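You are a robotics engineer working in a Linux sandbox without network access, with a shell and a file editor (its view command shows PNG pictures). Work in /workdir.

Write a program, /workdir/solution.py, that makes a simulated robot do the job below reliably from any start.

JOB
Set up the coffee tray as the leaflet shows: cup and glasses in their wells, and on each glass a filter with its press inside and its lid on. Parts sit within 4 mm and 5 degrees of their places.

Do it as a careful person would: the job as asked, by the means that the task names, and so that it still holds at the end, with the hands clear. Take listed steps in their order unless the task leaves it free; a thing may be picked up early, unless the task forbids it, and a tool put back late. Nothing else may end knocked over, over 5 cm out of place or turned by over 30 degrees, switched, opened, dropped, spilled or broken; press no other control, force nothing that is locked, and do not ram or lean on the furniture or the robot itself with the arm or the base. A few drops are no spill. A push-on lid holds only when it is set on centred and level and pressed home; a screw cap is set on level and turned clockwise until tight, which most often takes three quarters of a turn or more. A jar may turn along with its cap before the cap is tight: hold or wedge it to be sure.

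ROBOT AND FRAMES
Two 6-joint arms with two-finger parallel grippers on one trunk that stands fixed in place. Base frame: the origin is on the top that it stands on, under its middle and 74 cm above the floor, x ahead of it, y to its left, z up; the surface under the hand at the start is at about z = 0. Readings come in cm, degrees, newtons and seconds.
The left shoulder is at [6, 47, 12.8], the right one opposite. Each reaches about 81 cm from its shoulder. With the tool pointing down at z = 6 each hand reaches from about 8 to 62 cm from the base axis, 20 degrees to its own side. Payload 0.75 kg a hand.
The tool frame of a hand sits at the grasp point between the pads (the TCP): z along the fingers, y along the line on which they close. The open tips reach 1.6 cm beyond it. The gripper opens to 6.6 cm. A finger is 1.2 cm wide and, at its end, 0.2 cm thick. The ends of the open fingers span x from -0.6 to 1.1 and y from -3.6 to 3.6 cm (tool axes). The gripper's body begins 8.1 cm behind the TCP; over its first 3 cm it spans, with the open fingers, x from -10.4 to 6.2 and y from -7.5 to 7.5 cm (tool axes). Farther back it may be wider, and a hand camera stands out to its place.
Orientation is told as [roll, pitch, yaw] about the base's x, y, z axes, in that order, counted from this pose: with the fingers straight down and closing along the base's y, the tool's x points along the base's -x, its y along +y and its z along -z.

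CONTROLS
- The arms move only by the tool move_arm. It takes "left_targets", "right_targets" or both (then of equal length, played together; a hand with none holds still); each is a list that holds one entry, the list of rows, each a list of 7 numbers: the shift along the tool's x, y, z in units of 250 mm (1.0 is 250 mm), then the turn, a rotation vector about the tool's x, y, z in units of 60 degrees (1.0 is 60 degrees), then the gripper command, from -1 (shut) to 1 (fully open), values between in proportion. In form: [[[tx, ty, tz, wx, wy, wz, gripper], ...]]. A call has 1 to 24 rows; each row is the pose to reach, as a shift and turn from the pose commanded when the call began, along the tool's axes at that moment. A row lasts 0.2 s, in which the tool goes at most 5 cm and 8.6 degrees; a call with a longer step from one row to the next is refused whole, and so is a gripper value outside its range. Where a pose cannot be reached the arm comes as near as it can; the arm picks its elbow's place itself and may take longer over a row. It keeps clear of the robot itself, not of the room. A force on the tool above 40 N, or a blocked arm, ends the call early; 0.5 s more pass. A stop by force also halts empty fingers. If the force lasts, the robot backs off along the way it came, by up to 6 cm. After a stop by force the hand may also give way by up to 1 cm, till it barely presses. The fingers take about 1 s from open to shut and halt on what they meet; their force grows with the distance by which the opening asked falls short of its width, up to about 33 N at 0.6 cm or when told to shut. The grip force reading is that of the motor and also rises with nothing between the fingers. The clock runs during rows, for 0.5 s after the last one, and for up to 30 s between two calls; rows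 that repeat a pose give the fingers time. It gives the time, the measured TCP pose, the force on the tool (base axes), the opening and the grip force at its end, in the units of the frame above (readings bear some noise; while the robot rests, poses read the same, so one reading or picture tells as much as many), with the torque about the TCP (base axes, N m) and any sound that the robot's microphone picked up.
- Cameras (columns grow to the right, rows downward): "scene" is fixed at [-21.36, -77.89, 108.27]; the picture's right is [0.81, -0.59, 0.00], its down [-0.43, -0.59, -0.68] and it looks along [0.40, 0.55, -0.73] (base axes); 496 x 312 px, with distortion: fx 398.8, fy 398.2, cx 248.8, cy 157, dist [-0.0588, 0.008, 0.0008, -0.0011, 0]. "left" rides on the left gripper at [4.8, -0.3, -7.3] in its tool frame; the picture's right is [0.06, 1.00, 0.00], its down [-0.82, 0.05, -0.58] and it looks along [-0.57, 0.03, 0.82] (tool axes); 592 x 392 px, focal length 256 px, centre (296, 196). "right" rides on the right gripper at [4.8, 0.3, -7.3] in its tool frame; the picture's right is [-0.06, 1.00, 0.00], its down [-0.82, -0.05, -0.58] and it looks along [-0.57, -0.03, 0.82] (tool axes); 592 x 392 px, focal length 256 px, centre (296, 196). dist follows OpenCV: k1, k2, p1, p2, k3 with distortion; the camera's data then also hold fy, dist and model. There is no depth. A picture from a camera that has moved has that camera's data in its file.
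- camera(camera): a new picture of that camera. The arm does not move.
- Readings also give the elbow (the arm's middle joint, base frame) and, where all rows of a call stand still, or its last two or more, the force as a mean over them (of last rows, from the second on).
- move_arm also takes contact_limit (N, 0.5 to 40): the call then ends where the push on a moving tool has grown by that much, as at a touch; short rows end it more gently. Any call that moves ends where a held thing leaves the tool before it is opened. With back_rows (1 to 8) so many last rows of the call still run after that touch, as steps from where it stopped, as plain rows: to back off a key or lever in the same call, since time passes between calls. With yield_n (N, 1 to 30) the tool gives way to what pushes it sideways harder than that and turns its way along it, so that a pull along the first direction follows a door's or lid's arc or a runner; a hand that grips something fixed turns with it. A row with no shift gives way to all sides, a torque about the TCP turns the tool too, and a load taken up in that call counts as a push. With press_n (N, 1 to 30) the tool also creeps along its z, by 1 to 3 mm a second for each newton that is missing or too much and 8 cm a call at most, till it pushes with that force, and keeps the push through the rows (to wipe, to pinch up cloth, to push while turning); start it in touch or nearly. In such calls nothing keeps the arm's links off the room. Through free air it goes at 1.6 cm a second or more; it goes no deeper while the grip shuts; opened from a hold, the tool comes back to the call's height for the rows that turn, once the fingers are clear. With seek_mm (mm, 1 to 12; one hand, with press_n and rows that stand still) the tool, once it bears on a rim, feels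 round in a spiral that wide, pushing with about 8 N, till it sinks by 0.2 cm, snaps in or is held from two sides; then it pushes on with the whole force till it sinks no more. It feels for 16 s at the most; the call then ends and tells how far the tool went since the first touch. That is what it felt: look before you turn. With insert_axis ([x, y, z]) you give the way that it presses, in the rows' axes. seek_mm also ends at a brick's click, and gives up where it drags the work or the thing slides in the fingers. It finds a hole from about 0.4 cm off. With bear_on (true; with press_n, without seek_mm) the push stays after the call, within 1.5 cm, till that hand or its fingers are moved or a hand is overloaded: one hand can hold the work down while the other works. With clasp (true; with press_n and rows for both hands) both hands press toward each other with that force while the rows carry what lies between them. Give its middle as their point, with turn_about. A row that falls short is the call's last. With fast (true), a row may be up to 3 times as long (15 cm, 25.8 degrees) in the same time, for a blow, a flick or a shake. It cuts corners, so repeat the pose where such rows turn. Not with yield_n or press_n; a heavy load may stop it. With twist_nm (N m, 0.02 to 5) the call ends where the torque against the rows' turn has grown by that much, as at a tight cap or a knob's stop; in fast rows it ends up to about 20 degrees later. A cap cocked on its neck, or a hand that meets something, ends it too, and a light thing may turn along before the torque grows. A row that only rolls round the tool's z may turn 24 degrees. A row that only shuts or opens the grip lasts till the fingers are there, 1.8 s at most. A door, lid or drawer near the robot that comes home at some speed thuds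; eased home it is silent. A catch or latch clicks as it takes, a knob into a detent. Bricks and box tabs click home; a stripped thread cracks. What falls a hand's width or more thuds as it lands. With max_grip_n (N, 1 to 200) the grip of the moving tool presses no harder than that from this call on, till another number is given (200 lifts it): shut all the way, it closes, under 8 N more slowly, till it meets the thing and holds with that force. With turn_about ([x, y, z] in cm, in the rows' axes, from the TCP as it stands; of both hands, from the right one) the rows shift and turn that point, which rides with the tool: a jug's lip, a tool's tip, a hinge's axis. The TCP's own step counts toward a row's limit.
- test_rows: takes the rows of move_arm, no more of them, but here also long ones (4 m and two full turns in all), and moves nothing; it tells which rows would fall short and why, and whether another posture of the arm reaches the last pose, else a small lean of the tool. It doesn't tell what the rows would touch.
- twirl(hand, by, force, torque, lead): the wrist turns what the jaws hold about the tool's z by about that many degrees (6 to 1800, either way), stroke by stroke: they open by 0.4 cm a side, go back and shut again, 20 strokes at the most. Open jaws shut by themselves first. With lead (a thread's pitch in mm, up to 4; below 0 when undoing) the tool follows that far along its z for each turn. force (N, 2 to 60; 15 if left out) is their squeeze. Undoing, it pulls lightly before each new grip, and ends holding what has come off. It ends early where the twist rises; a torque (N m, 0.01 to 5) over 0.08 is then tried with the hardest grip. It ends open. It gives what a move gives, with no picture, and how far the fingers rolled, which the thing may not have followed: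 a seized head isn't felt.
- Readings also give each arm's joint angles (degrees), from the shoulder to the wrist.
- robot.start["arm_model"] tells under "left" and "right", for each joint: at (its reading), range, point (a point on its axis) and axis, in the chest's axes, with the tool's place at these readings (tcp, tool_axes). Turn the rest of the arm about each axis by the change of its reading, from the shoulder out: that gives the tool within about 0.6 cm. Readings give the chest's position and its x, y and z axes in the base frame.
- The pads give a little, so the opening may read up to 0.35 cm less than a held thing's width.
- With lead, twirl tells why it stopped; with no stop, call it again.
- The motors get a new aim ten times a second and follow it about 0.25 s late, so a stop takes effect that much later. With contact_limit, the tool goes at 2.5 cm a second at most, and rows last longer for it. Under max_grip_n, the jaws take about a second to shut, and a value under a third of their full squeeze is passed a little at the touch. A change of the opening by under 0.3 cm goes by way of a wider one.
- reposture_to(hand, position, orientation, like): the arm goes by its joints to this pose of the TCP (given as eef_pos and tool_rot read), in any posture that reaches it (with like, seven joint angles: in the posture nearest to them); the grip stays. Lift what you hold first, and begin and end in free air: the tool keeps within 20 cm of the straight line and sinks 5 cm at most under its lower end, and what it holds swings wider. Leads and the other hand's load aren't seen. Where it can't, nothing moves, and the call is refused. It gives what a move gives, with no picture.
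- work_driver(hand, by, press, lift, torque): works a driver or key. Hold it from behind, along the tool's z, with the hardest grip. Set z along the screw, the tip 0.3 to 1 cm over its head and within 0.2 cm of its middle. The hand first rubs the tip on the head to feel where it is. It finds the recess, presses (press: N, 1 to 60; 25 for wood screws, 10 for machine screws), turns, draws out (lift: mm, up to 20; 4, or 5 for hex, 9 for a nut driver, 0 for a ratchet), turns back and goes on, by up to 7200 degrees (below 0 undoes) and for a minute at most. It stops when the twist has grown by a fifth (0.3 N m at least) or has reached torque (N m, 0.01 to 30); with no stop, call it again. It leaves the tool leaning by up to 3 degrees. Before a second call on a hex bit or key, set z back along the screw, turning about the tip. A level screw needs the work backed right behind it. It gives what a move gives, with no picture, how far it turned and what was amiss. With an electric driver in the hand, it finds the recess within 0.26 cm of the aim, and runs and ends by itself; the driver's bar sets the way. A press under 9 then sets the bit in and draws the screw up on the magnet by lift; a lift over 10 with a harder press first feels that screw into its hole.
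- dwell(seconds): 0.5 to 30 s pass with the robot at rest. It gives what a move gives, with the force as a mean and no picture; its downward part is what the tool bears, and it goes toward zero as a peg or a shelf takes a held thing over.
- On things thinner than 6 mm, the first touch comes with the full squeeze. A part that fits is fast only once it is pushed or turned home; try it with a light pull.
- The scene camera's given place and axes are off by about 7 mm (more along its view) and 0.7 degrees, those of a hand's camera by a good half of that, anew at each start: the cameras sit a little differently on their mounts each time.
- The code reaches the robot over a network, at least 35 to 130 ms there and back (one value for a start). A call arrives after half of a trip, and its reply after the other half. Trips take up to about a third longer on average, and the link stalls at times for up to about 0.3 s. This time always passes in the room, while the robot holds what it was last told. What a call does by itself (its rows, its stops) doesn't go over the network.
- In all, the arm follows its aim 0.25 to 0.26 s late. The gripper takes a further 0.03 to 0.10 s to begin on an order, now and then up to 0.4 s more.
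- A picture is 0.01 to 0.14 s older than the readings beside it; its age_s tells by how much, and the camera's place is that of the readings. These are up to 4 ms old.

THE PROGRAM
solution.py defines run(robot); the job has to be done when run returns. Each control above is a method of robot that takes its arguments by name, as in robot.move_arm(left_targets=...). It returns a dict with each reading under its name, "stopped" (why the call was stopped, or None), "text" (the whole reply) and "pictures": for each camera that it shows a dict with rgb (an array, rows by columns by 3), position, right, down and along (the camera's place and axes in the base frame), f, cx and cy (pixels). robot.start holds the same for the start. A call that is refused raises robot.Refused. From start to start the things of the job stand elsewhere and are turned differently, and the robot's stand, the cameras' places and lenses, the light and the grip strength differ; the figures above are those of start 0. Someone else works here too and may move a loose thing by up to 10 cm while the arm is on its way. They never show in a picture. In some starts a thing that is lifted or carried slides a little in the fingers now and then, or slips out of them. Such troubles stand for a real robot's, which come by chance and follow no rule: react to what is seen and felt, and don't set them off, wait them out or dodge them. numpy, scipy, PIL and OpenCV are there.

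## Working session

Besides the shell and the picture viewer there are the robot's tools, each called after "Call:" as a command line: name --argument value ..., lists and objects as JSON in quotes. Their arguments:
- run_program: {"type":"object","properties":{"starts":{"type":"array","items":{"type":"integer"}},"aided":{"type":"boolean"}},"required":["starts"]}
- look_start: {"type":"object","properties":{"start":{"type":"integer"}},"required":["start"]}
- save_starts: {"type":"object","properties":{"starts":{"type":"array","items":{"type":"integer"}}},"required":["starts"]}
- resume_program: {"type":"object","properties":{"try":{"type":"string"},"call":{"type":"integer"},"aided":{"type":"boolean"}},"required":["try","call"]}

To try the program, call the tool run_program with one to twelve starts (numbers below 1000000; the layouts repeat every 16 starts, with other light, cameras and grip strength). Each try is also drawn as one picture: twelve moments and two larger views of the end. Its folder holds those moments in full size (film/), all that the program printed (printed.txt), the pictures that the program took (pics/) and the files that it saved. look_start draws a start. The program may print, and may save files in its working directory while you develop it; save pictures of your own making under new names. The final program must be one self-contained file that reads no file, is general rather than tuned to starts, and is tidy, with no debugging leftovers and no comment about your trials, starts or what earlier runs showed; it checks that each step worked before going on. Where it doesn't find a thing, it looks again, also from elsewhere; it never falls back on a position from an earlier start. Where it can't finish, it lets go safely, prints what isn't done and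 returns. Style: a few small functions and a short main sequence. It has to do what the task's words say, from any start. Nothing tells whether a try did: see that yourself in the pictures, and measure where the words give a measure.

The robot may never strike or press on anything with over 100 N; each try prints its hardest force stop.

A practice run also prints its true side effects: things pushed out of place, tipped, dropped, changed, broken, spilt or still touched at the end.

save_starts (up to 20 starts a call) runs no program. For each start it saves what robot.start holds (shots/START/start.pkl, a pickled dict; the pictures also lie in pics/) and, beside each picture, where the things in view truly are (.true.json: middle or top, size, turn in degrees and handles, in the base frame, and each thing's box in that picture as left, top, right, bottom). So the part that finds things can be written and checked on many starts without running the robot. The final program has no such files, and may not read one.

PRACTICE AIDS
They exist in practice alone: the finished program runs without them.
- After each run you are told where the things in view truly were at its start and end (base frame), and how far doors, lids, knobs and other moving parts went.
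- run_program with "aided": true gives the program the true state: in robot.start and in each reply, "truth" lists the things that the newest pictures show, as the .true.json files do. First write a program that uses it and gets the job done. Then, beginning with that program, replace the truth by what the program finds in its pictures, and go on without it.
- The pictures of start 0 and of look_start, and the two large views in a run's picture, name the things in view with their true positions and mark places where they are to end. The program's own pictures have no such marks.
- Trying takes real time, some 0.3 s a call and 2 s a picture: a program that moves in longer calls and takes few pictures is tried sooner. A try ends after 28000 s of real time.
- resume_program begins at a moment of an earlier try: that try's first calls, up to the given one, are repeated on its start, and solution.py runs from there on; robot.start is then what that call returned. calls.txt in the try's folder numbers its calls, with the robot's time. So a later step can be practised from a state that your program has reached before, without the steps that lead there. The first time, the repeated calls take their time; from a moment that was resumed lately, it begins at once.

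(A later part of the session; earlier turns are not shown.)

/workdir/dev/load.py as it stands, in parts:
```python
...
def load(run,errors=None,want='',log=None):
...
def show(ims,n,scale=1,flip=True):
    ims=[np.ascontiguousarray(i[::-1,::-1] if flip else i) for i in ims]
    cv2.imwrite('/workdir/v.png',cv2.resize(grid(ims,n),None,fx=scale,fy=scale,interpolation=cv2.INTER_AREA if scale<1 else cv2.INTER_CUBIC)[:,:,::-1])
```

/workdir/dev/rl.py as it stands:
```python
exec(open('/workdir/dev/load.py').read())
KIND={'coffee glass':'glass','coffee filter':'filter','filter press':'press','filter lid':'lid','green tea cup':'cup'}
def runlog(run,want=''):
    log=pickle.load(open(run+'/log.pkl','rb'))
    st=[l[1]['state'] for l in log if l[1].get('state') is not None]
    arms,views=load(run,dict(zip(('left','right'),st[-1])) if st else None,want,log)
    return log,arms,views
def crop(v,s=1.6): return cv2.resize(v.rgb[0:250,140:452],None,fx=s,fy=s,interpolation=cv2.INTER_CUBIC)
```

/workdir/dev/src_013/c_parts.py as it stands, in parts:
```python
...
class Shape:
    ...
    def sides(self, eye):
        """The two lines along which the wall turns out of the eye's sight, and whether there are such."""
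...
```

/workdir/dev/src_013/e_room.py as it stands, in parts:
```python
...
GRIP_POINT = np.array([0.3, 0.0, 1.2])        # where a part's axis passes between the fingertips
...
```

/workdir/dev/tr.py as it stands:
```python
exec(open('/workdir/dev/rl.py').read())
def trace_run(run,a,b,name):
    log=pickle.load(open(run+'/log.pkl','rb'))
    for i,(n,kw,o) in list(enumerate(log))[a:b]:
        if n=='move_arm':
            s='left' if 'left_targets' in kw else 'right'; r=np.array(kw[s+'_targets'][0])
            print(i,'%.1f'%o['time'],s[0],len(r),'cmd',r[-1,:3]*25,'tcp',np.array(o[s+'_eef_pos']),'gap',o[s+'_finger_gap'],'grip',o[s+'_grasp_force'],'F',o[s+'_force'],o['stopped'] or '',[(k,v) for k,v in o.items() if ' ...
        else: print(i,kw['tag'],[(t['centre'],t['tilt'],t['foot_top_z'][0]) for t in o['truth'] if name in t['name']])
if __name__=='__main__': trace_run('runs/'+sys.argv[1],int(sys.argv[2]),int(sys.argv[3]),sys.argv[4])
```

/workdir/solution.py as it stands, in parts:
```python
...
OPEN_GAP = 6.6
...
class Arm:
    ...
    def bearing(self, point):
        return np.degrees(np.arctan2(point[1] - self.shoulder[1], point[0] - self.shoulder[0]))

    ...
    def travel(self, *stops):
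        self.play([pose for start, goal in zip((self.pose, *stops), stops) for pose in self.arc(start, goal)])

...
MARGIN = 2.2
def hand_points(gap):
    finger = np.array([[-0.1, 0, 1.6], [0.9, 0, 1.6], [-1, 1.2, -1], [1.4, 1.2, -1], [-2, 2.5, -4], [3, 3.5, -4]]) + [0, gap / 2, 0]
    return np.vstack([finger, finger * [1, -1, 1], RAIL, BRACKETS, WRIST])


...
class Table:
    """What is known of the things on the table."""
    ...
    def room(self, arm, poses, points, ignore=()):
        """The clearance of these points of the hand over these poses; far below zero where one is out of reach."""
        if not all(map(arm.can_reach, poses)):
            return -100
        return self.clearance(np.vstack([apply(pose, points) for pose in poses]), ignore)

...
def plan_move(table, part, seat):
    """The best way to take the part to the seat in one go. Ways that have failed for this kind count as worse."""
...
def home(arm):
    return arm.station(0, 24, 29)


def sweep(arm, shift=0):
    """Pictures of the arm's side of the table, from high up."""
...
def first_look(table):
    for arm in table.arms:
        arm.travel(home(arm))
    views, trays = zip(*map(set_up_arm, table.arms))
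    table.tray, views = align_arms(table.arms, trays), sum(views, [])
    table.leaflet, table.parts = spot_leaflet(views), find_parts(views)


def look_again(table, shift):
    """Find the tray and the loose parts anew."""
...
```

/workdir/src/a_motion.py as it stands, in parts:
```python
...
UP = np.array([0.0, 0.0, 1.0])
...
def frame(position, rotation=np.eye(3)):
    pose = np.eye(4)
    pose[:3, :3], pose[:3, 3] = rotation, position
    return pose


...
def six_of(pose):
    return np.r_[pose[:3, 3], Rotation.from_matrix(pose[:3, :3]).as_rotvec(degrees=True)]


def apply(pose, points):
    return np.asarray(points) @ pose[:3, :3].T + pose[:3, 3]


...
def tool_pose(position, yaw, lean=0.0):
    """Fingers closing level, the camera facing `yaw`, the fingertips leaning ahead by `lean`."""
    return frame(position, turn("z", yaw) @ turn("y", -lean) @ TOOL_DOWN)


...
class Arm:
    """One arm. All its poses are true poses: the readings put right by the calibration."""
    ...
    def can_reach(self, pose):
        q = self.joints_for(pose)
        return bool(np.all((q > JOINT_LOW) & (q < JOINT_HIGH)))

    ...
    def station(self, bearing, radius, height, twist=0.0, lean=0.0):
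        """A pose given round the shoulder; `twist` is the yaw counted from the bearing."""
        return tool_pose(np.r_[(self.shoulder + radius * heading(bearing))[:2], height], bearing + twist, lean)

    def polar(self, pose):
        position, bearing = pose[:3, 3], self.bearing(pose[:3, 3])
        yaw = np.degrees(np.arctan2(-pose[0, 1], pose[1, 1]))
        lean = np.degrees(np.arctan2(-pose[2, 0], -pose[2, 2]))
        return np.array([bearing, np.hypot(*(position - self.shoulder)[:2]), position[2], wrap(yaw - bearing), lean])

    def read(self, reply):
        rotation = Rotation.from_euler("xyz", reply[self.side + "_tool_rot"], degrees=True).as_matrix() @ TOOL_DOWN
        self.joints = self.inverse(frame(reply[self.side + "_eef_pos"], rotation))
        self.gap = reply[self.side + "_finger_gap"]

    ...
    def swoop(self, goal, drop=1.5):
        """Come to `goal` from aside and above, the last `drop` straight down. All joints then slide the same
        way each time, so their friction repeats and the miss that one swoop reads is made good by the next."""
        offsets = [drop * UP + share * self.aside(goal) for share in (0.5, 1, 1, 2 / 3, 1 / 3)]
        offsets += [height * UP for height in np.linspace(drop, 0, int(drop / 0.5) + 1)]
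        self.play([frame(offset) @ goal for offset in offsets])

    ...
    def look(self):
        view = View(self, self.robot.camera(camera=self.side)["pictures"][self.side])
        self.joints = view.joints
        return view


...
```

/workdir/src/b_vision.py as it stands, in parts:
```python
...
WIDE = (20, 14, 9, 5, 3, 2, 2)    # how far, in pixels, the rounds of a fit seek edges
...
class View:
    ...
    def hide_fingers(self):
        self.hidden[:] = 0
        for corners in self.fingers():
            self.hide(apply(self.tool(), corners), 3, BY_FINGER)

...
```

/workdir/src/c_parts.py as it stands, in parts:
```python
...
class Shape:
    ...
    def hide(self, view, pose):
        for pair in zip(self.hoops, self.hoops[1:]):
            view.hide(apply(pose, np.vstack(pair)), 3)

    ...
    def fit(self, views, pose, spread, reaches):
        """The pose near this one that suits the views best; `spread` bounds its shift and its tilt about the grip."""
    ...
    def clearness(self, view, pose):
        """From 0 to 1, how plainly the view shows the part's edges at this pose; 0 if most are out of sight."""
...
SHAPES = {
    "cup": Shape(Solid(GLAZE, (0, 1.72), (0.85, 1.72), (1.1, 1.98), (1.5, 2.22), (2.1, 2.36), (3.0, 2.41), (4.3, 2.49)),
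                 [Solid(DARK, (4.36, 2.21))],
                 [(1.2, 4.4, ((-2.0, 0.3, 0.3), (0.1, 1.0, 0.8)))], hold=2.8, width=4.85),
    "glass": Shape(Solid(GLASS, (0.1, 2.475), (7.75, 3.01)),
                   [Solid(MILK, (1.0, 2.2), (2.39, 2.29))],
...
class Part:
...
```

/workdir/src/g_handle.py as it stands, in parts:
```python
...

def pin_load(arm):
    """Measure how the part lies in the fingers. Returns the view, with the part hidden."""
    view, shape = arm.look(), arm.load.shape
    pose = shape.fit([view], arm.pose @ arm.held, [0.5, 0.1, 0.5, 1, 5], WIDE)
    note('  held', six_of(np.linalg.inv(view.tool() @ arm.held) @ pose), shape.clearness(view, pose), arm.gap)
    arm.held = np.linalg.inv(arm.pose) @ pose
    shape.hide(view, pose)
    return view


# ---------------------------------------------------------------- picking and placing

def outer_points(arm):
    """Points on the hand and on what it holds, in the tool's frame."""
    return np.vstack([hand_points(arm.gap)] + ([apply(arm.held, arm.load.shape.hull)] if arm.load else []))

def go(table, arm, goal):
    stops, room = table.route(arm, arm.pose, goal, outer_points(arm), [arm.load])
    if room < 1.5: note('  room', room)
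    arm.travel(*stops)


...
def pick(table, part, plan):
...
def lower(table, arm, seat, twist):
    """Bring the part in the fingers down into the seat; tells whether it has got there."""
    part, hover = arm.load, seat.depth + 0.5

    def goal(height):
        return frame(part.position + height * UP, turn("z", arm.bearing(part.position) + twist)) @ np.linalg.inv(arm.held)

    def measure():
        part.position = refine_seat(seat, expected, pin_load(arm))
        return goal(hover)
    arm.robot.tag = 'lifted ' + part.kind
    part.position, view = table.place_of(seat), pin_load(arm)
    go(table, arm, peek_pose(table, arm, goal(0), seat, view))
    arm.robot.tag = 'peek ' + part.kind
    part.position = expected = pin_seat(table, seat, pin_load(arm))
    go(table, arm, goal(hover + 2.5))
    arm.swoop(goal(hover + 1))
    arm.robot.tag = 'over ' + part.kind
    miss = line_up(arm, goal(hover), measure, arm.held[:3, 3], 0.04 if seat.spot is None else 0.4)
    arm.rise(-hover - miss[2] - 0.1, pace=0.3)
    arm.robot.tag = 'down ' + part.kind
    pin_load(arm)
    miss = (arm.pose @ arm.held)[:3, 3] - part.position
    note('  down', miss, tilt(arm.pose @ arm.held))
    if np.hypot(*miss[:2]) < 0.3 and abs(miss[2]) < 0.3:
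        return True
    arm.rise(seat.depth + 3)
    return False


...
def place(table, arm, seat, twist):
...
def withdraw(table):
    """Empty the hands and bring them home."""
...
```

```bash
cd /workdir; cat > dev/slides.py <<'E'
import sys,glob,re,numpy as np,pickle
for pat in sys.argv[1:]:
  for r in sorted(glob.glob('/workdir/runs/%s_*'%pat),key=lambda r:int(r.split('start')[1])):
    try: notes=open(r+'/notes.txt').read().split('\n')
    except: continue
    T={}
    for l in open(r+'/calls.txt'):
        m=re.match(r'\s*(\d+)\D+?([\d.]+) s',l)
        if m: T[int(m[1])]=float(m[2])
    cur=None; rows=[]
    def flush():
        if rows and (max(np.linalg.norm(x[1][:3]) for x in rows[1:] or [(0,np.zeros(6))])>0.2 or np.linalg.norm(rows[0][1][:3])>0.3 or lost):
            print(r.split('/')[-1],cur,'LOST' if lost else '',' | '.join('%d: x%.2f z%.2f p%.0f c%.1f'%(n,v[0],v[2],v[4],c) for n,v,c in rows if np.linalg.norm(v[:3])>0.12),'(%d looks)'%len(rows))
    lost=False
    for l in notes:
        w=l.split()
        if len(w)>2 and w[1] in ('cup','glass','filter','press','lid') and w[2] in('left','right'):
            flush(); cur=w[1]; rows=[]; lost=False
        if 'slipped' in l: lost=True
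        if len(w)>2 and w[1]=='held':
            v=np.array(re.search(r'\[(.*)\]',l)[1].split(),float); rows.append((int(w[0]),v,float(l.split(']')[1].split()[0])))
    flush()
E
python3 dev/slides.py 012 013 015; head -5 runs/015_start8/calls.txt
```

```text
012_start0 cup  74: x0.14 z0.16 p-1 c0.8 | 81: x-0.24 z-0.03 p5 c0.8 (8 looks)
012_start0 lid  310: x-0.18 z0.16 p1 c0.7 | 313: x0.14 z-0.12 p-1 c0.7 (4 looks)
012_start1 glass  122: x-0.51 z0.20 p4 c0.5 | 125: x0.48 z-0.02 p-4 c0.5 | 133: x-0.26 z0.06 p2 c0.5 | 136: x0.29 z-0.02 p-3 c0.5 | 144: x-0.36 z0.05 p3 c0.5 | 155: x-0.35 z0.12 p2 c0.5 | 166: x-0.42 z0.15 p2 c0.5 | 177: x-0.32 z0.09 p2 c0.5 (25 looks)
012_start2 glass  100: x-0.23 z0.16 p-1 c0.4 | 103: x-0.28 z0.14 p1 c0.4 | 105: x-0.61 z0.18 p4 c0.4 | 116: x-0.86 z0.19 p6 c0.5 | 119: x0.23 z-0.01 p-2 c0.5 | 127: x-0.58 z0.06 p3 c0.5 | 130: x0.13 z0.00 p0 c0.5 | 141: x0.16 z-0.01 p-2 c0.5 | 152: x0.15 z-0.01 p-1 c0.5 | 163: x0.20 z-0.01 p-1 c0.4 (25 looks)
012_start3 glass  98: x0.09 z0.16 p-1 c0.5 | 100: x-0.49 z0.22 p3 c0.4 | 105: x-0.53 z0.18 p2 c0.4 | 108: x0.28 z-0.04 p-2 c0.4 | 116: x-0.72 z0.24 p4 c0.4 | 119: x0.35 z-0.05 p-2 c0.4 | 127: x-0.47 z0.07 p3 c0.3 | 130: x0.31 z0.03 p-2 c0.4 | 149: x-0.24 z0.12 p1 c0.4 | 160: x-0.12 z0.05 p1 c0.4 (25 looks)
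012_start4 cup  75: x0.26 z0.34 p-2 c0.7 | 80: x-0.12 z0.08 p1 c0.8 (4 looks)
012_start4 glass  95: x-0.12 z0.23 p1 c0.6 | 97: x-0.30 z0.13 p2 c0.4 | 102: x-0.53 z0.17 p3 c0.4 | 105: x0.13 z-0.01 p-1 c0.4 | 111: x-0.07 z0.19 p0 c0.4 | 113: x-0.52 z-0.08 p1 c0.5 | 116: x0.29 z-0.03 p-2 c0.4 | 122: x-0.09 z0.32 p0 c0.4 | 124: x-0.69 z-0.15 p4 c0.5 | 127: x0.41 z-0.02 p-3 c0.4 | 138: x0.16 z-0.03 p-1 c0.4 (25 looks)
012_start5 glass  121: x-0.41 z0.12 p3 c0.3 | 126: x-0.54 z0.14 p4 c0.4 | 129: x0.24 z-0.04 p-1 c0.4 | 137: x-0.40 z0.08 p3 c0.4 | 140: x0.27 z-0.05 p-2 c0.4 | 148: x-0.37 z0.09 p2 c0.4 | 159: x-0.21 z0.03 p1 c0.3 | 162: x-0.01 z0.37 p-0 c0.3 | 165: x0.08 z-0.38 p-0 c0.4 | 170: x-0.19 z0.06 p1 c0.3 | 184: x-0.07 z0.33 p0 c0.3 (25 looks)
012_start6 glass  118: x-0.27 z0.19 p1 c0.6 | 123: x-0.25 z0.15 p1 c0.5 | 125: x-0.50 z0.16 p3 c0.5 | 128: x0.29 z-0.04 p-2 c0.5 | 131: x0.25 z-0.08 p-2 c0.5 | 134: x-0.25 z0.08 p2 c0.5 | 136: x-0.52 z0.14 p3 c0.5 | 139: x0.27 z-0.03 p-2 c0.4 | 142: x0.26 z-0.09 p-2 c0.5 | 145: x-0.26 z0.09 p2 c0.4 | 147: x-0.68 z0.19 p4 c0.5 | 153: x0.23 z-0.07 p-2 c0.5 | 156: x0.16 z-0.06 p-1 c0.5 (16 looks)
012_start6 glass  212: x-0.18 z0.16 p0 c0.6 | 214: x-0.03 z0.16 p0 c0.4 | 217: x-0.30 z0.28 p1 c0.5 | 219: x-0.54 z0.18 p4 c0.5 | 222: x0.21 z0.01 p-1 c0.4 | 225: x0.19 z-0.07 p-1 c0.5 | 228: x-0.19 z0.08 p1 c0.4 | 230: x-0.34 z0.07 p2 c0.5 | 241: x-0.60 z0.26 p1 c0.4 | 252: x-0.54 z0.18 p3 c0.5 | 263: x0.34 z-0.27 p-3 c0.3 | 266: x0.27 z0.03 p-2 c0.4 | 274: x-0.46 z-0.01 p3 c0.2 (25 looks)
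013_start1 cup  74: x0.11 z-0.47 p-1 c0.8 (8 looks)
013_start1 glass  131: x0.00 z0.21 p-0 c0.6 (10 looks)
013_start2 lid  293: x-0.37 z0.17 p3 c0.5 | 296: x0.13 z0.01 p-0 c0.5 | 300: x0.12 z-0.04 p-2 c0.5 | 306: x-0.09 z0.13 p-1 c0.5 (8 looks)
013_start3 cup  75: x0.19 z-0.04 p-2 c0.6 | 97: x-0.35 z0.02 p7 c0.7 | 109: x-0.25 z0.02 p5 c0.6 | 131: x-0.15 z0.01 p3 c0.7 (35 looks)
013_start4 cup  185: x0.29 z0.22 p-2 c0.6 (5 looks)
013_start5 press  216: x-0.23 z0.09 p-1 c0.8 | 218: x0.24 z-0.13 p2 c0.8 (12 looks)
013_start5 lid  384: x-0.16 z0.25 p0 c0.6 | 387: x0.15 z-0.21 p-0 c0.6 (8 looks)
013_start6 filter LOST  (1 looks)
015_start8 cup  76: x0.12 z0.10 p-1 c0.7 | 86: x-0.33 z0.05 p6 c0.7 | 88: x0.14 z0.01 p-3 c0.8 (16 looks)
015_start8 press  257: x-0.04 z0.13 p-0 c0.6 | 263: x0.30 z-0.04 p-2 c0.2 | 265: x-0.27 z-0.03 p2 c0.7 | 275: x0.26 z-0.09 p-2 c0.3 | 277: x-0.21 z0.04 p1 c0.6 | 291: x0.18 z-0.06 p-2 c0.3 | 293: x-0.16 z0.09 p1 c0.6 (22 looks)
015_start8 press  384: x-0.03 z-0.23 p-1 c0.7 | 392: x0.11 z0.07 p-0 c0.0 (5 looks)
015_start8 lid LOST 435: x0.38 z-0.13 p-2 c0.4 | 437: x-0.03 z-0.26 p-3 c0.8 | 441: x-0.02 z-0.31 p-1 c0.5 | 443: x0.12 z-0.24 p-2 c0.6 (4 looks)
015_start11 filter  221: x0.04 z-0.27 p0 c1.0 (7 looks)
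015_start13 glass  149: x0.04 z0.12 p-0 c0.6 | 151: x-0.32 z-0.46 p1 c0.3 | 155: x-0.31 z-0.36 p3 c0.3 | 159: x0.69 z-0.90 p-4 c0.6 | 161: x0.50 z-0.12 p-4 c0.9 | 163: x0.49 z0.04 p-4 c0.9 (11 looks)
015_start13 filter  215: x0.03 z0.13 p-0 c1.0 | 223: x0.11 z-0.19 p-1 c0.8 (9 looks)
015_start13 press  250: x0.15 z0.07 p-1 c0.8 | 264: x0.27 z-0.05 p-2 c0.2 | 266: x-0.28 z0.06 p2 c0.6 | 278: x0.30 z-0.09 p-2 c0.1 | 280: x-0.31 z0.09 p2 c0.6 | 292: x0.21 z-0.04 p-1 c0.1 | 294: x-0.19 z0.01 p1 c0.6 (23 looks)
015_start14 glass  149: x0.06 z0.50 p-0 c0.6 (6 looks)
015_start14 press  295: x-0.07 z0.21 p0 c0.4 | 299: x0.31 z0.12 p-1 c0.1 | 301: x-0.30 z-0.15 p1 c0.5 | 313: x0.32 z0.11 p-1 c0.1 | 315: x-0.30 z-0.19 p2 c0.5 | 325: x0.23 z0.02 p-2 c0.2 | 327: x-0.25 z0.02 p2 c0.5 | 329: x0.07 z-0.15 p0 c0.8 (20 looks)
015_start14 press  399: x0.37 z-0.08 p-3 c0.1 | 401: x-0.38 z0.16 p3 c0.6 | 415: x0.40 z0.12 p-1 c0.1 | 417: x-0.42 z-0.09 p1 c0.6 | 427: x0.32 z0.16 p-1 c0.1 | 429: x-0.35 z-0.12 p1 c0.6 | 432: x0.06 z-0.11 p0 c0.8 (20 looks)
015_start14 press  506: x-0.01 z-0.29 p-2 c0.3 | 508: x0.25 z-0.06 p-1 c0.1 (7 looks)
1 3.0 s move_arm
2 6.4 s move_arm
3 7.8 s move_arm
4 8.0 s camera
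5 10.0 s move_arm
```

```bash
cd /workdir; python3 dev/tr.py 013_start6 226 238 "coffee filter" | cut -c1-260; grep -n -B8 -A3 "SETBACK" runs/012_start8/notes.txt | head -40; python3 dev/tr.py 015_start13 145 166 glass | cut -c1-220
```

```text
226 ready filter [([44.7, 26.0, 2.9], 0, 0.0), ([35.8, -5.4, 10.8], 0, 7.9)]
227 332.3 l 13 cmd [ 0.28  0.18  4.  ] tcp [ 44.8   25.81   4.65] gap 6.61 grip 0.1 F [1.5, 0.0, 2.9]  
228 around filter [([44.7, 26.0, 2.9], 0, 0.0), ([35.8, -5.4, 10.8], 0, 7.9)]
229 333.9 l 3 cmd [ 0.  0.  0.] tcp [ 44.79  25.82   4.52] gap 5.09 grip 33.1 F [-1.3, 0.5, 4.0]  
230 336.1 l 8 cmd [-0.04 -0.3  -6.19] tcp [ 44.45  25.89   9.19] gap 5.09 grip 32.6 F [1.9, -0.8, -4.1]  
231 lifted filter [([44.3, 26.1, 7.6], 2, 4.5), ([35.8, -5.4, 10.8], 0, 7.9)]
232 338.6 l 6 cmd [-1.33 -9.41 -6.68] tcp [ 41.5   17.17  17.42] gap 0.0 grip 19.4 F [-2.6, 1.2, -1.5] stopped in row 6 (left hand): the held thing left the tool; the commanded pose is now the measured one 
233 339.9 l 3 cmd [-0.  0. -0.] tcp [ 41.52  17.15  17.42] gap 0.99 grip 0.1 F [0.3, -0.5, 0.7]  
234 341.7 l 6 cmd [-0.15 -0.13 -4.  ] tcp [ 41.45  17.24  21.18] gap 0.99 grip 0.1 F [-4.0, 2.7, -2.4]  
235 345.1 l 14 cmd [29.11 10.25 -9.35] tcp [ 30.24  46.39  29.09] gap 6.57 grip 0.1 F [4.5, -0.6, 2.9]  
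236 346.6 l 5 cmd [ 1.41  4.08  0.81] tcp [ 28.49  50.41  27.96] gap 6.57 grip 0.1 F [-4.1, 0.0, -3.7]  
237 again [([43.3, 20.5, 3.3], 10, -0.4), ([35.8, -5.4, 10.8], 0, 7.9)]
8-79   held [ 0.01 -0.01  0.01 -0.12 -0.18  0.  ] 0.81 4.75
9-81   held [-0.01 -0.01  0.02 -0.09  0.15 -0.  ] 0.81 4.75
10-81   down [0.02 0.07 0.13]
11-85   pin cup [-0.05  0.07  0.2 ] 0.93
12-85 glass right 0 0 0 1.89 None
13-89   pin glass [ 0.02  0.03 -0.03] 0.83
14-91   pin glass [-0.01 -0.06  0.05] 0.67
15-91   miss [-0.13  0.02  0.07]
16:93 SETBACK the glass slipped out of the fingers
17-135 again [ 31.76   4.84 265.96] [('lid', [47.2, -26.6], 2.4), ('filter', [20.0, -30.6], 2.3), ('filter', [15.2, 19.9], 2.3), ('press', [36.6, 29.3], 1.5), ('lid', [11.9, 34.7], 1.4), ('press', [38.8, -24.2], 1.3), ('glass', [50.8, 32.1], 1.0)]
18:135 SETBACK a glass was not found
19-173 again [ 31.74   4.83 266.27] [('filter', [20.0, -30.6], 2.9), ('lid', [47.2, -26.6], 2.4), ('press', [38.8, -24.2], 2.0), ('lid', [11.8, 34.7], 1.9), ('filter', [15.2, 19.9], 1.8), ('press', [36.5, 29.3], 1.5), ('glass', [50.8, 32.1], 0.9)]
20:173 SETBACK a glass was not found
21-211 again [ 31.74   4.83 266.18] [('filter', [20.0, -30.6], 2.9), ('lid', [47.2, -26.6], 2.6), ('filter', [15.2, 19.9], 2.3), ('lid', [11.8, 34.6], 1.9), ('press', [38.8, -24.3], 1.5), ('glass', [50.8, 32.1], 1.1), ('press', [36.5, 29.3], 0.6)]
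22:211 SETBACK a glass was not found
23-249 again [ 31.74   4.84 265.93] [('lid', [47.2, -26.6], 2.4), ('filter', [20.0, -30.6], 2.3), ('filter', [15.2, 19.9], 2.3), ('press', [36.6, 29.3], 1.6), ('lid', [11.8, 34.7], 1.4), ('press', [38.8, -24.2], 1.3), ('glass', [50.8, 32.1], 1.0)]
24:249 SETBACK a glass was not found
145 around glass [([53.4, 24.3, 3.9], 0, 0.0), ([41.7, -13.2, 4.7], 0, 0.8)]
146 215.7 l 3 cmd [ 0.  0.  0.] tcp [ 53.52  24.65   6.63] gap 5.64 grip 33.1 F [-1.2, 0.4, 5.5]  
147 217.5 l 6 cmd [-0.54 -0.44 -4.45] tcp [ 53.15  24.76   8.77] gap 5.64 grip 32.8 F [2.1, -1.7, -5.1]  
148 lifted glass [([53.0, 24.5, 6.1], 2, 2.0), ([41.7, -13.2, 4.7], 0, 0.8)]
149 219.6 l 7 cmd [ -1.19 -16.02  -1.24] tcp [ 48.29   9.84  13.04] gap 5.83 grip 33.1 F [-8.2, 7.4, -3.4]  
150 peek glass [([48.4, 9.3, 8.1], 2, 4.0), ([41.7, -13.2, 4.7], 0, 0.8)]
151 221.3 l 5 cmd [-0.21 -7.92  1.74] tcp [ 42.42   4.01  12.1 ] gap 5.83 grip 32.5 F [-4.6, 5.6, -1.7]  
152 223.7 l 9 cmd [ 0.18  0.42  1.71] tcp [ 42.97   4.2   10.53] gap 5.83 grip 33.2 F [0.7, -0.3, 1.0]  
153 226.1 l 9 cmd [ 0.32 -0.16  1.15] tcp [ 42.83   3.89  10.35] gap 5.86 grip 33.1 F [1.3, -2.3, 16.6]  
154 over glass [([43.0, 3.1, 5.5], 5, 1.2), ([41.7, -13.2, 4.7], 0, 0.8)]
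155 228.6 l 9 cmd [ 0.28  0.13  0.34] tcp [ 42.83   4.04  10.29] gap 5.86 grip 33.5 F [1.7, -2.2, 16.5]  
156 over glass [([43.0, 3.1, 5.5], 7, 1.1), ([41.7, -13.2, 4.7], 0, 0.8)]
157 231.0 l 9 cmd [ 0.37  0.11  0.49] tcp [ 42.77   4.22  10.17] gap 5.83 grip 32.7 F [-0.3, -0.5, 16.4]  
158 over glass [([43.1, 3.1, 5.4], 10, 0.9), ([41.7, -13.2, 4.7], 0, 0.8)]
159 233.5 l 9 cmd [ 0.03 -0.11 -0.54] tcp [ 42.55   4.41   9.56] gap 5.83 grip 32.7 F [5.0, -5.8, 11.6]  
160 over glass [([42.6, 3.8, 4.8], 3, 0.7), ([41.7, -13.2, 4.7], 0, 0.8)]
161 236.0 l 9 cmd [-0.19 -0.14 -0.72] tcp [ 42.33   4.45   9.74] gap 5.83 grip 33.5 F [0.7, 0.1, 2.4]  
162 over glass [([42.5, 3.8, 5.0], 4, 0.8), ([41.7, -13.2, 4.7], 0, 0.8)]
163 238.7 l 9 cmd [-0.26 -0.05 -0.59] tcp [ 42.47   4.22  10.14] gap 5.83 grip 33.4 F [1.3, -1.9, 1.5]  
164 over glass [([42.5, 3.7, 5.3], 2, 1.3), ([41.7, -13.2, 4.7], 0, 0.8)]
165 241.1 l 9 cmd [-0.1   0.   -0.43] tcp [ 42.52   4.13  10.21] gap 5.83 grip 33.3 F [3.7, -4.8, 1.6]  
```

```bash
cd /workdir; cat > dev/t30.py <<'E'
exec(open('/workdir/dev/rl.py').read())
ims=[]
for run in ('015_start9','015_start13','015_start14'):
    log,arms,views=runlog('runs/'+run,'press')
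    for tag in ('peek','over','down','after'):
        v=[v for v in views if v.tag.startswith(tag)][-1]
        ims.append(cv2.resize(v.rgb[30:280,171:421],None,fx=1.3,fy=1.3,interpolation=cv2.INTER_CUBIC))
    del log,views
show(ims,4)
E
python3 dev/t30.py
```

```text
(no output)
```

View /workdir/v.png

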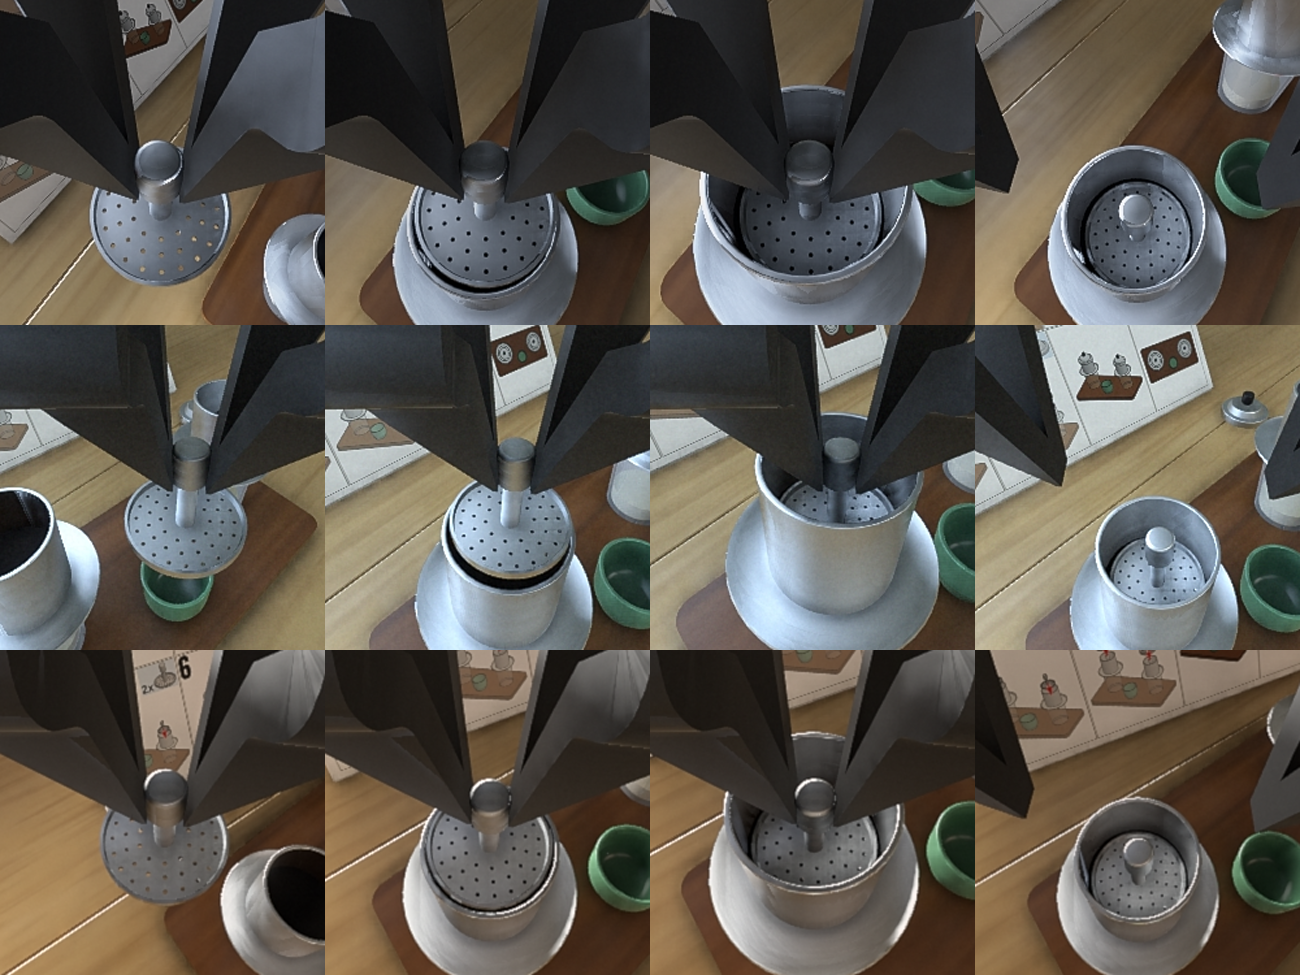

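```bash
cd /workdir; cat > dev/t31.py <<'E'
exec(open('/workdir/dev/load.py').read())
st=pickle.load(open('shots/0/start.pkl','rb')); arm=Arm(types.SimpleNamespace(start=st),'left')
print([ (j['range']) for j in [st['arm_model']['left']]])
for lean in (42,28,-28,-42):
    print('lean',lean,'twist -180..180 step 15')
    for r in (20,26,32,38,44,50,56,62,68):
        print(r,''.join('#' if all(arm.can_reach(arm.station(-30,r,z,t,lean)) for z in (3,12)) else '.' for t in range(-180,181,15)))
E
python3 dev/t31.py; cat dev/t26.py | head -20
```

```text
[[[-175.0, 175.0], [-104.0, 70.0], [0.0, 0.0], [2.0, 178.0], [-175.0, 175.0], [-105.0, 126.0], [-175.0, 175.0]]]
lean 42 twist -180..180 step 15
20 ...########...########...
26 ...########...########...
32 ..#########...#########..
38 ..#########...#########..
44 ...########...########...
50 ....#######...#######....
56 ......#####...#####......
62 ........####.####........
68 ..........#####..........
lean 28 twist -180..180 step 15
20 ...#########.#########...
26 ..#########...#########..
32 ..#########...#########..
38 ..#########...#########..
44 ..##########.##########..
50 ...###################...
56 ......#############......
62 .........#######.........
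68 .........................
lean -28 twist -180..180 step 15
20 .#######################.
26 ..#####################..
32 ..#####################..
38 ..#####################..
44 .#######################.
50 .#########.....#########.
56 .######...........######.
62 .###.................###.
68 .........................
lean -42 twist -180..180 step 15
20 ..#####################..
26 ..#####################..
32 ..#####################..
38 ..#####################..
44 ..########.....########..
50 ..#######.......#######..
56 ..#####...........#####..
62 .####...............####.
68 .##...................##.
exec(open('/workdir/dev/ba.py').read())
ims=[]
for r,k in (('runs/013_start6','filter'),('runs/012_start8','glass')):
    log,arms,views=runlog(r); c=[]
    for v in views:
        for t in v.truth:
            if KIND.get(t['name'])==k and t['foot_top_z'][0]<.2 and abs(t['centre'][2]-SHAPES[k].height/2)>.25:
                p=np.array(t['centre']); px=v.project(p); d=p-v.camera()[:3,3]
                if 40<px[0]<550 and 40<px[1]<350 and not v.hidden[int(px[1]),int(px[0])] and d@v.camera()[:3,2]>0: c.append((np.linalg.norm(d),v,p,t))
    c.sort(key=lambda b:b[0]); print({k:v for k,v in c[0][3].items() if k!='box'})
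    for dist,v,p,t in c[::max(len(c)//7,1)][:5]:
        z=(p-v.camera()[:3,3])/dist; x=np.cross(z,UP); x/=np.linalg.norm(x); y=np.cross(z,x)
        g=np.linspace(-7,7,300); P=p+g[None,:,None]*x+g[:,None,None]*y
        ims.append(cv2.remap(v.rgb,v.project(P).astype(np.float32),None,cv2.INTER_CUBIC)); print(round(dist),end=' ')
show(ims,5,flip=False)
```

```bash
cd /workdir; cp -r src dev/src_015; python3 - <<'E'
import re
p='src/g_handle.py'; s=open(p).read()
old=s[s.index("def pin_load(arm):"):s.index("# ---------------------------------------------------------------- picking and placing")]
new='''def pin_load(arm):
    """Measure how the part lies in the fingers, in which it may have slid. Returns the view, with the part hidden."""
    view, shape = arm.look(), arm.load.shape
    believed = arm.pose @ arm.held
    best = (0.35, believed)
    for slide in np.arange(0, shape.height - shape.hold + 0.3, 0.7):
        pose = shape.fit([view], believed @ frame(-slide * UP), [0.5, 0.1, 0.5, 1, 5], WIDE)
        best = max(best, (shape.clearness(view, pose) - 0.1 * (slide > 0), pose), key=lambda guess: guess[0])
    note('  held', six_of(np.linalg.inv(believed) @ best[1]), shape.clearness(view, best[1]), arm.gap)
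    arm.held = np.linalg.inv(arm.pose) @ best[1]
    shape.hide(view, best[1])
    return view


'''
s=s.replace(old,new)
s=s.replace("""    arm.swoop(goal(hover + 1))
""","""    arm.swoop(goal(hover + 1))
    pin_load(arm)
""")
open(p,'w').write(s)
E
cat > dev/t32.py <<'E'
# replay the in-hand estimate over logged views and compare the height with the truth
exec(open('/workdir/dev/rl.py').read())
note=lambda *a:None
for run in sys.argv[1:]:
    log,arms,views=runlog('runs/'+run); out=[]; cur=None
    for v in views:
        tag,*k=v.tag.split()
        if tag=='around': cur=None
        if tag not in('lifted','peek','over','down'): continue
        k=k[0]; sh=SHAPES[k]; arm=v.arm; arm.joints=v.joints; arm.look=lambda v=v:v
        T=[t for t in v.truth if KIND.get(t['name'])==k]
        if not T: continue
        t=min(T,key=lambda t:np.linalg.norm(t['centre']-arm.pose[:3,3]))
        if cur is None:
            lean=arm.polar(arm.pose)[4]; lean=8*round(lean/8); cur=[]; out.append((k,cur))
            arm.held=np.linalg.inv(tool_pose(sh.hold*UP,0,lean)@frame(-GRIP_POINT)); arm.load=Part(k,[0,0,0])
        pin_load(arm); P=arm.pose@arm.held; v.hide_fingers()
        cur.append(np.r_[apply(P,[0,0,sh.height/2])-t['centre'],sh.clearness(v,P),tag=='down'])
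    for k,c in out:
        c=np.array(c); d=c[:,:3]-np.median(c[1:,:3],axis=0); bad=np.abs(d).max(1)>.22
        if bad.any(): print(run,k,len(c),'med',np.median(c[1:,:3],axis=0),' '.join('%d%s:%s c%.1f'%(i,'D'*int(c[i,4]),d[i].round(1).tolist(),c[i,3]) for i in np.where(bad)[0])[:230])
    del log,views
E
(python3 dev/t32.py 015_start8 015_start13 015_start14 015_start3 015_start9 > /tmp/a.txt &  python3 dev/t32.py 015_start10 015_start11 015_start12 015_start15 015_start4 > /tmp/b.txt; wait); cat /tmp/a.txt /tmp/b.txt
```

```text
015_start8 cup 16 med [ 0.45  0.27 -0.09] 0:[0.5, -0.2, 0.0] c0.7 1:[-0.0, -0.0, -0.7] c0.7 6:[0.1, 0.2, 0.0] c0.8
015_start8 glass 11 med [ 0.68  0.35 -0.08] 0:[0.1, -0.4, 0.0] c0.8
015_start8 glass 7 med [ 0.37  0.39 -0.03] 0:[-0.5, 0.3, -0.0] c0.7
015_start8 filter 5 med [ 0.66  0.36 -0.03] 0:[0.6, -0.3, 0.2] c1.0
015_start8 filter 8 med [ 0.34  0.45 -0.01] 0:[-0.0, -0.5, 0.0] c1.0
015_start8 press 22 med [ 0.69  0.4   0.01] 0:[0.6, 0.1, -0.1] c0.8 1:[0.2, 0.3, -0.1] c0.8 7:[0.2, 0.3, -0.0] c0.8 12:[0.2, 0.3, 0.0] c0.8 20:[0.3, -0.1, -0.0] c0.8 21D:[0.3, -0.1, -0.1] c0.8
015_start8 press 5 med [ 0.72  0.37  0.07] 0:[0.3, -0.0, -0.1] c0.9 1:[0.1, 0.3, -0.1] c0.8
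015_start8 press 5 med [ 0.41  0.47  0.06] 0:[-0.3, -0.1, -0.1] c0.8
015_start8 lid 6 med [ 0.71  0.4  -0.11] 0:[0.5, 0.2, 0.0] c0.8 1:[0.2, 0.2, 0.0] c0.8
015_start8 lid 4 med [ 0.49  0.38 -0.15] 0:[-0.4, -0.6, -0.5] c0.6 1:[0.1, -0.1, -0.3] c0.8
015_start13 glass 11 med [ 0.53  0.38  0.1 ] 0:[0.3, 0.2, 0.1] c0.9
015_start13 filter 6 med [ 0.52  0.36  0.1 ] 0:[0.3, -0.1, 0.1] c1.0
015_start13 press 23 med [ 0.49  0.4   0.2 ] 0:[0.2, 0.1, -0.1] c0.8
015_start14 press 20 med [ 0.59  0.14 -0.02] 0:[0.3, 0.0, -0.4] c0.8 17:[0.1, -0.0, -0.2] c0.8
015_start14 press 7 med [ 0.63  0.14 -0.05] 5:[0.0, -0.0, 0.4] c0.1 6D:[0.0, -0.1, 0.4] c0.0
015_start3 glass 6 med [ 0.08 -0.31  0.09] 0:[-0.1, 0.0, -0.4] c0.9
015_start3 lid 7 med [ 0.21 -0.3   0.03] 0:[-0.2, 0.0, -0.3] c0.8
015_start9 glass 5 med [ 0.36  0.35 -0.04] 0:[0.1, -0.0, -0.4] c0.0 1:[0.0, 0.0, -0.4] c0.0
015_start9 press 7 med [ 0.44  0.3  -0.05] 0:[0.1, -0.1, -0.3] c0.7
015_start10 cup 10 med [ 0.4   0.05  0.03] 0:[-0.0, -0.1, -0.3] c0.7
015_start10 filter 7 med [ 0.42  0.11  0.07] 0:[0.3, 0.0, 0.0] c1.0
015_start11 cup 6 med [-0.21  0.5   0.01] 0:[0.3, -0.0, -0.0] c0.7
015_start11 glass 7 med [-0.22  0.43 -0.06] 0:[-0.3, 0.1, 0.1] c0.8
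015_start11 filter 8 med [-0.27  0.46  0.03] 0:[-0.3, -0.0, -0.0] c1.0
015_start11 press 7 med [-0.15  0.42 -0.  ] 0:[-0.4, -0.1, -0.1] c0.9
015_start11 lid 5 med [-0.19  0.35 -0.04] 0:[-0.2, -0.3, 0.0] c0.8
015_start15 glass 7 med [-0.08 -0.2  -0.05] 0:[-0.3, -0.1, -0.0] c0.9
015_start15 press 6 med [ 0.09 -0.12  0.01] 0:[-0.3, -0.2, -0.0] c0.8
015_start15 lid 5 med [-0.02 -0.08 -0.06] 0:[-0.3, 0.4, -0.1] c0.9
015_start4 cup 6 med [ 0.04 -0.57  0.14] 0:[0.2, 0.4, -0.2] c0.6
015_start4 glass 6 med [-0.18 -0.66  0.04] 0:[-0.3, -0.2, -0.0] c0.7
015_start4 filter 5 med [-0.14 -0.66 -0.02] 0:[-0.4, 0.1, -0.1] c1.0
015_start4 filter 7 med [ 0.15 -0.52 -0.04] 0:[0.3, -0.2, -0.1] c0.9
015_start4 press 5 med [-0.13 -0.7   0.13] 0:[-0.0, 0.4, -0.1] c0.8
015_start4 lid 8 med [-0.1  -0.66  0.03] 0:[-0.3, 0.6, -0.0] c0.8
015_start4 lid 9 med [ 0.21 -0.55 -0.02] 0:[0.3, -0.0, -0.1] c0.6
```

```bash
cd /workdir; sed -i 's/for slide in np.arange(0, shape.height - shape.hold + 0.3, 0.7):/for slide in np.arange(-0.7, shape.height - shape.hold + 0.3, 0.7):/; s/shape.clearness(view, pose) - 0.1 \* (slide > 0), pose)/shape.clearness(view, pose) - 0.1 * (abs(slide) > 0.1), pose)/' src/g_handle.py
mv src/h_main.py src/i_main.py; sed -i 's/\[a-h\]/[a-i]/' build.sh; sed -i 's/\[a-g\]/[a-h]/' dev/load.py
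cat > src/h_rescue.py <<'E'


# ---------------------------------------------------------------- parts that have fallen

def circle(table, place):
    """Close pictures of a place from several sides."""
    def tour(arm):
        stops = []
        for twist, lean in ((-70, 12), (0, -15), (0, 12), (70, 12)):
            poses = [tool_pose(place, arm.bearing(place) + twist, lean) @ frame([2, 0, -distance]) for distance in (11, 15, 19, 24)]
            stops += [pose for pose in poses if table.room(arm, [pose], hand_points(OPEN_GAP)) > MARGIN][:1]
        return stops
    arm = max(table.arms, key=lambda arm: 30 * len(tour(arm)) - np.linalg.norm(place - arm.shoulder))
    views = []
    for pose in tour(arm):
        go(table, arm, pose)
        views.append(arm.look())
    go(table, arm, home(arm))
    return views
E
cat > src/rec.py <<'E'


import pickle, traceback
class Recorder:
    def __init__(self, robot):
        self._r = robot; self.start = robot.start; self.Refused = robot.Refused; self.log = [('start', {}, robot.start)]; self.tag = ''; self.state = None
        self.truth = robot.start.get('truth'); self.drop = None; self.table = None
    def __getattr__(self, name):
        f = getattr(self._r, name)
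        def call(**kw):
            if name == 'move_arm' and self.drop is not None:
                for row in list(kw.values())[0][0]:
                    self.drop[0] -= 1
                    if -4 < self.drop[0] <= 0: row[6] = min(1, 2 * (self.drop[1] + 0.7) / 6.6 - 1)
                if self.drop[0] <= -3: self.drop = None
            o = f(**kw); t = self.table
            known = t and name == 'camera' and t.tray is not None and (t.tray.copy(), t.leaflet, [(p.kind, p.position.copy(), p.seat and t.seats.index(p.seat)) for p in t.parts])
            self.log.append((name, dict(kw, tag=self.tag, state=self.state, known=known), o)); self.truth = o.get('truth', self.truth); return o
        return call
    def dump(self):
        pickle.dump(self.log, open('log.pkl', 'wb'))
NOTES = []
def note(*a): NOTES.append('%d ' % len(REC.log) + ' '.join(str(np.round(x, 2) if isinstance(x, (float, np.ndarray)) else x) for x in a))
def run(robot):
    global REC
    np.set_printoptions(suppress=True, linewidth=200)
    REC = robot = Recorder(robot)
    try: body(robot)
    except Exception: note(traceback.format_exc()); print(traceback.format_exc()[-300:])
    finally: robot.dump(); open('notes.txt', 'w').write('\n'.join(NOTES))
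E
cat > dev/collect.py <<'E'

KIND={'coffee glass':'glass','coffee filter':'filter','filter press':'press','filter lid':'lid','green tea cup':'cup'}
def body(robot):
    rng = np.random.default_rng(int(1000 * abs(robot.start['left_eef_pos'][0])))
    table = robot.table = Table([Arm(robot, side) for side in ("left", "right")])
    robot.tag = 'survey'
    first_look(table)
    robot.state = [arm.errors for arm in table.arms]
    for kind, drop in (('glass', 0), ('glass', 1), ('cup', 1), ('filter', 1), ('filter', 0), ('press', 1), ('lid', 1), ('press', 1), ('lid', 1)):
        seats = [s for s in table.seats if s.kind == kind and (not s.under or s.under.part) and (not s.part or drop)]
        parts = [p for p in table.parts if p.kind == kind and not p.seat and not hasattr(p, 'down')]
        if not seats or not parts: continue
        seat = ([s for s in seats if not s.part] or seats)[0]
        part = min(parts, key=lambda p: plan_move(table, p, seat).cost); plan = plan_move(table, part, seat)
        if plan.arm is None: continue
        try:
            note(kind, plan.arm.side, plan.lean)
            pick(table, part, plan)
            if drop: robot.drop = [int(rng.uniform(1, 6.5) ** 2), part.shape.width]; note('drop', robot.drop)
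            place(table, plan.arm, seat, plan.last_twist)
            withdraw(table)
        except Setback as e:
            note('SETBACK', e); robot.drop = None
            last = (plan.arm.pose @ plan.arm.held)[:3, 3] if plan.arm.held is not None else part.position
            withdraw(table)
            if 'slipped' not in str(e):
                look_again(table, 0); continue
            table.parts.remove(part)
            robot.tag = 'lost ' + kind; T = []
            for arm in table.arms:
                sweep(arm); arm.travel(home(arm))
            T = {tuple(t['centre']): t for n, kw, o in robot.log[-45:] if n == 'camera' and kw['tag'] == robot.tag for t in o['truth'] if KIND.get(t['name']) == kind}
            T = [t for t in T.values() if all(np.hypot(*(p.position - t['centre'])[:2]) > 2 for p in table.parts if p.kind == kind)]
            if not T: note('GONE'); continue
            t = T[0]; note('LIES', kind, t['centre'], t['tilt'], t['foot_top_z'], 'from', last)
            robot.tag = 'circle ' + kind
            circle(table, np.array(t['centre']) + rng.normal(0, .7, 3))
            part.position = np.array(t['centre']) - [0, 0, part.shape.height / 2 - 1]; part.down = True; table.parts.append(part)
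    withdraw(table)
E
cat src/[a-i]_*.py src/rec.py dev/collect.py > solution.py; python3 -c "import ast;ast.parse(open('solution.py').read())"
```

```text
(no output)
```

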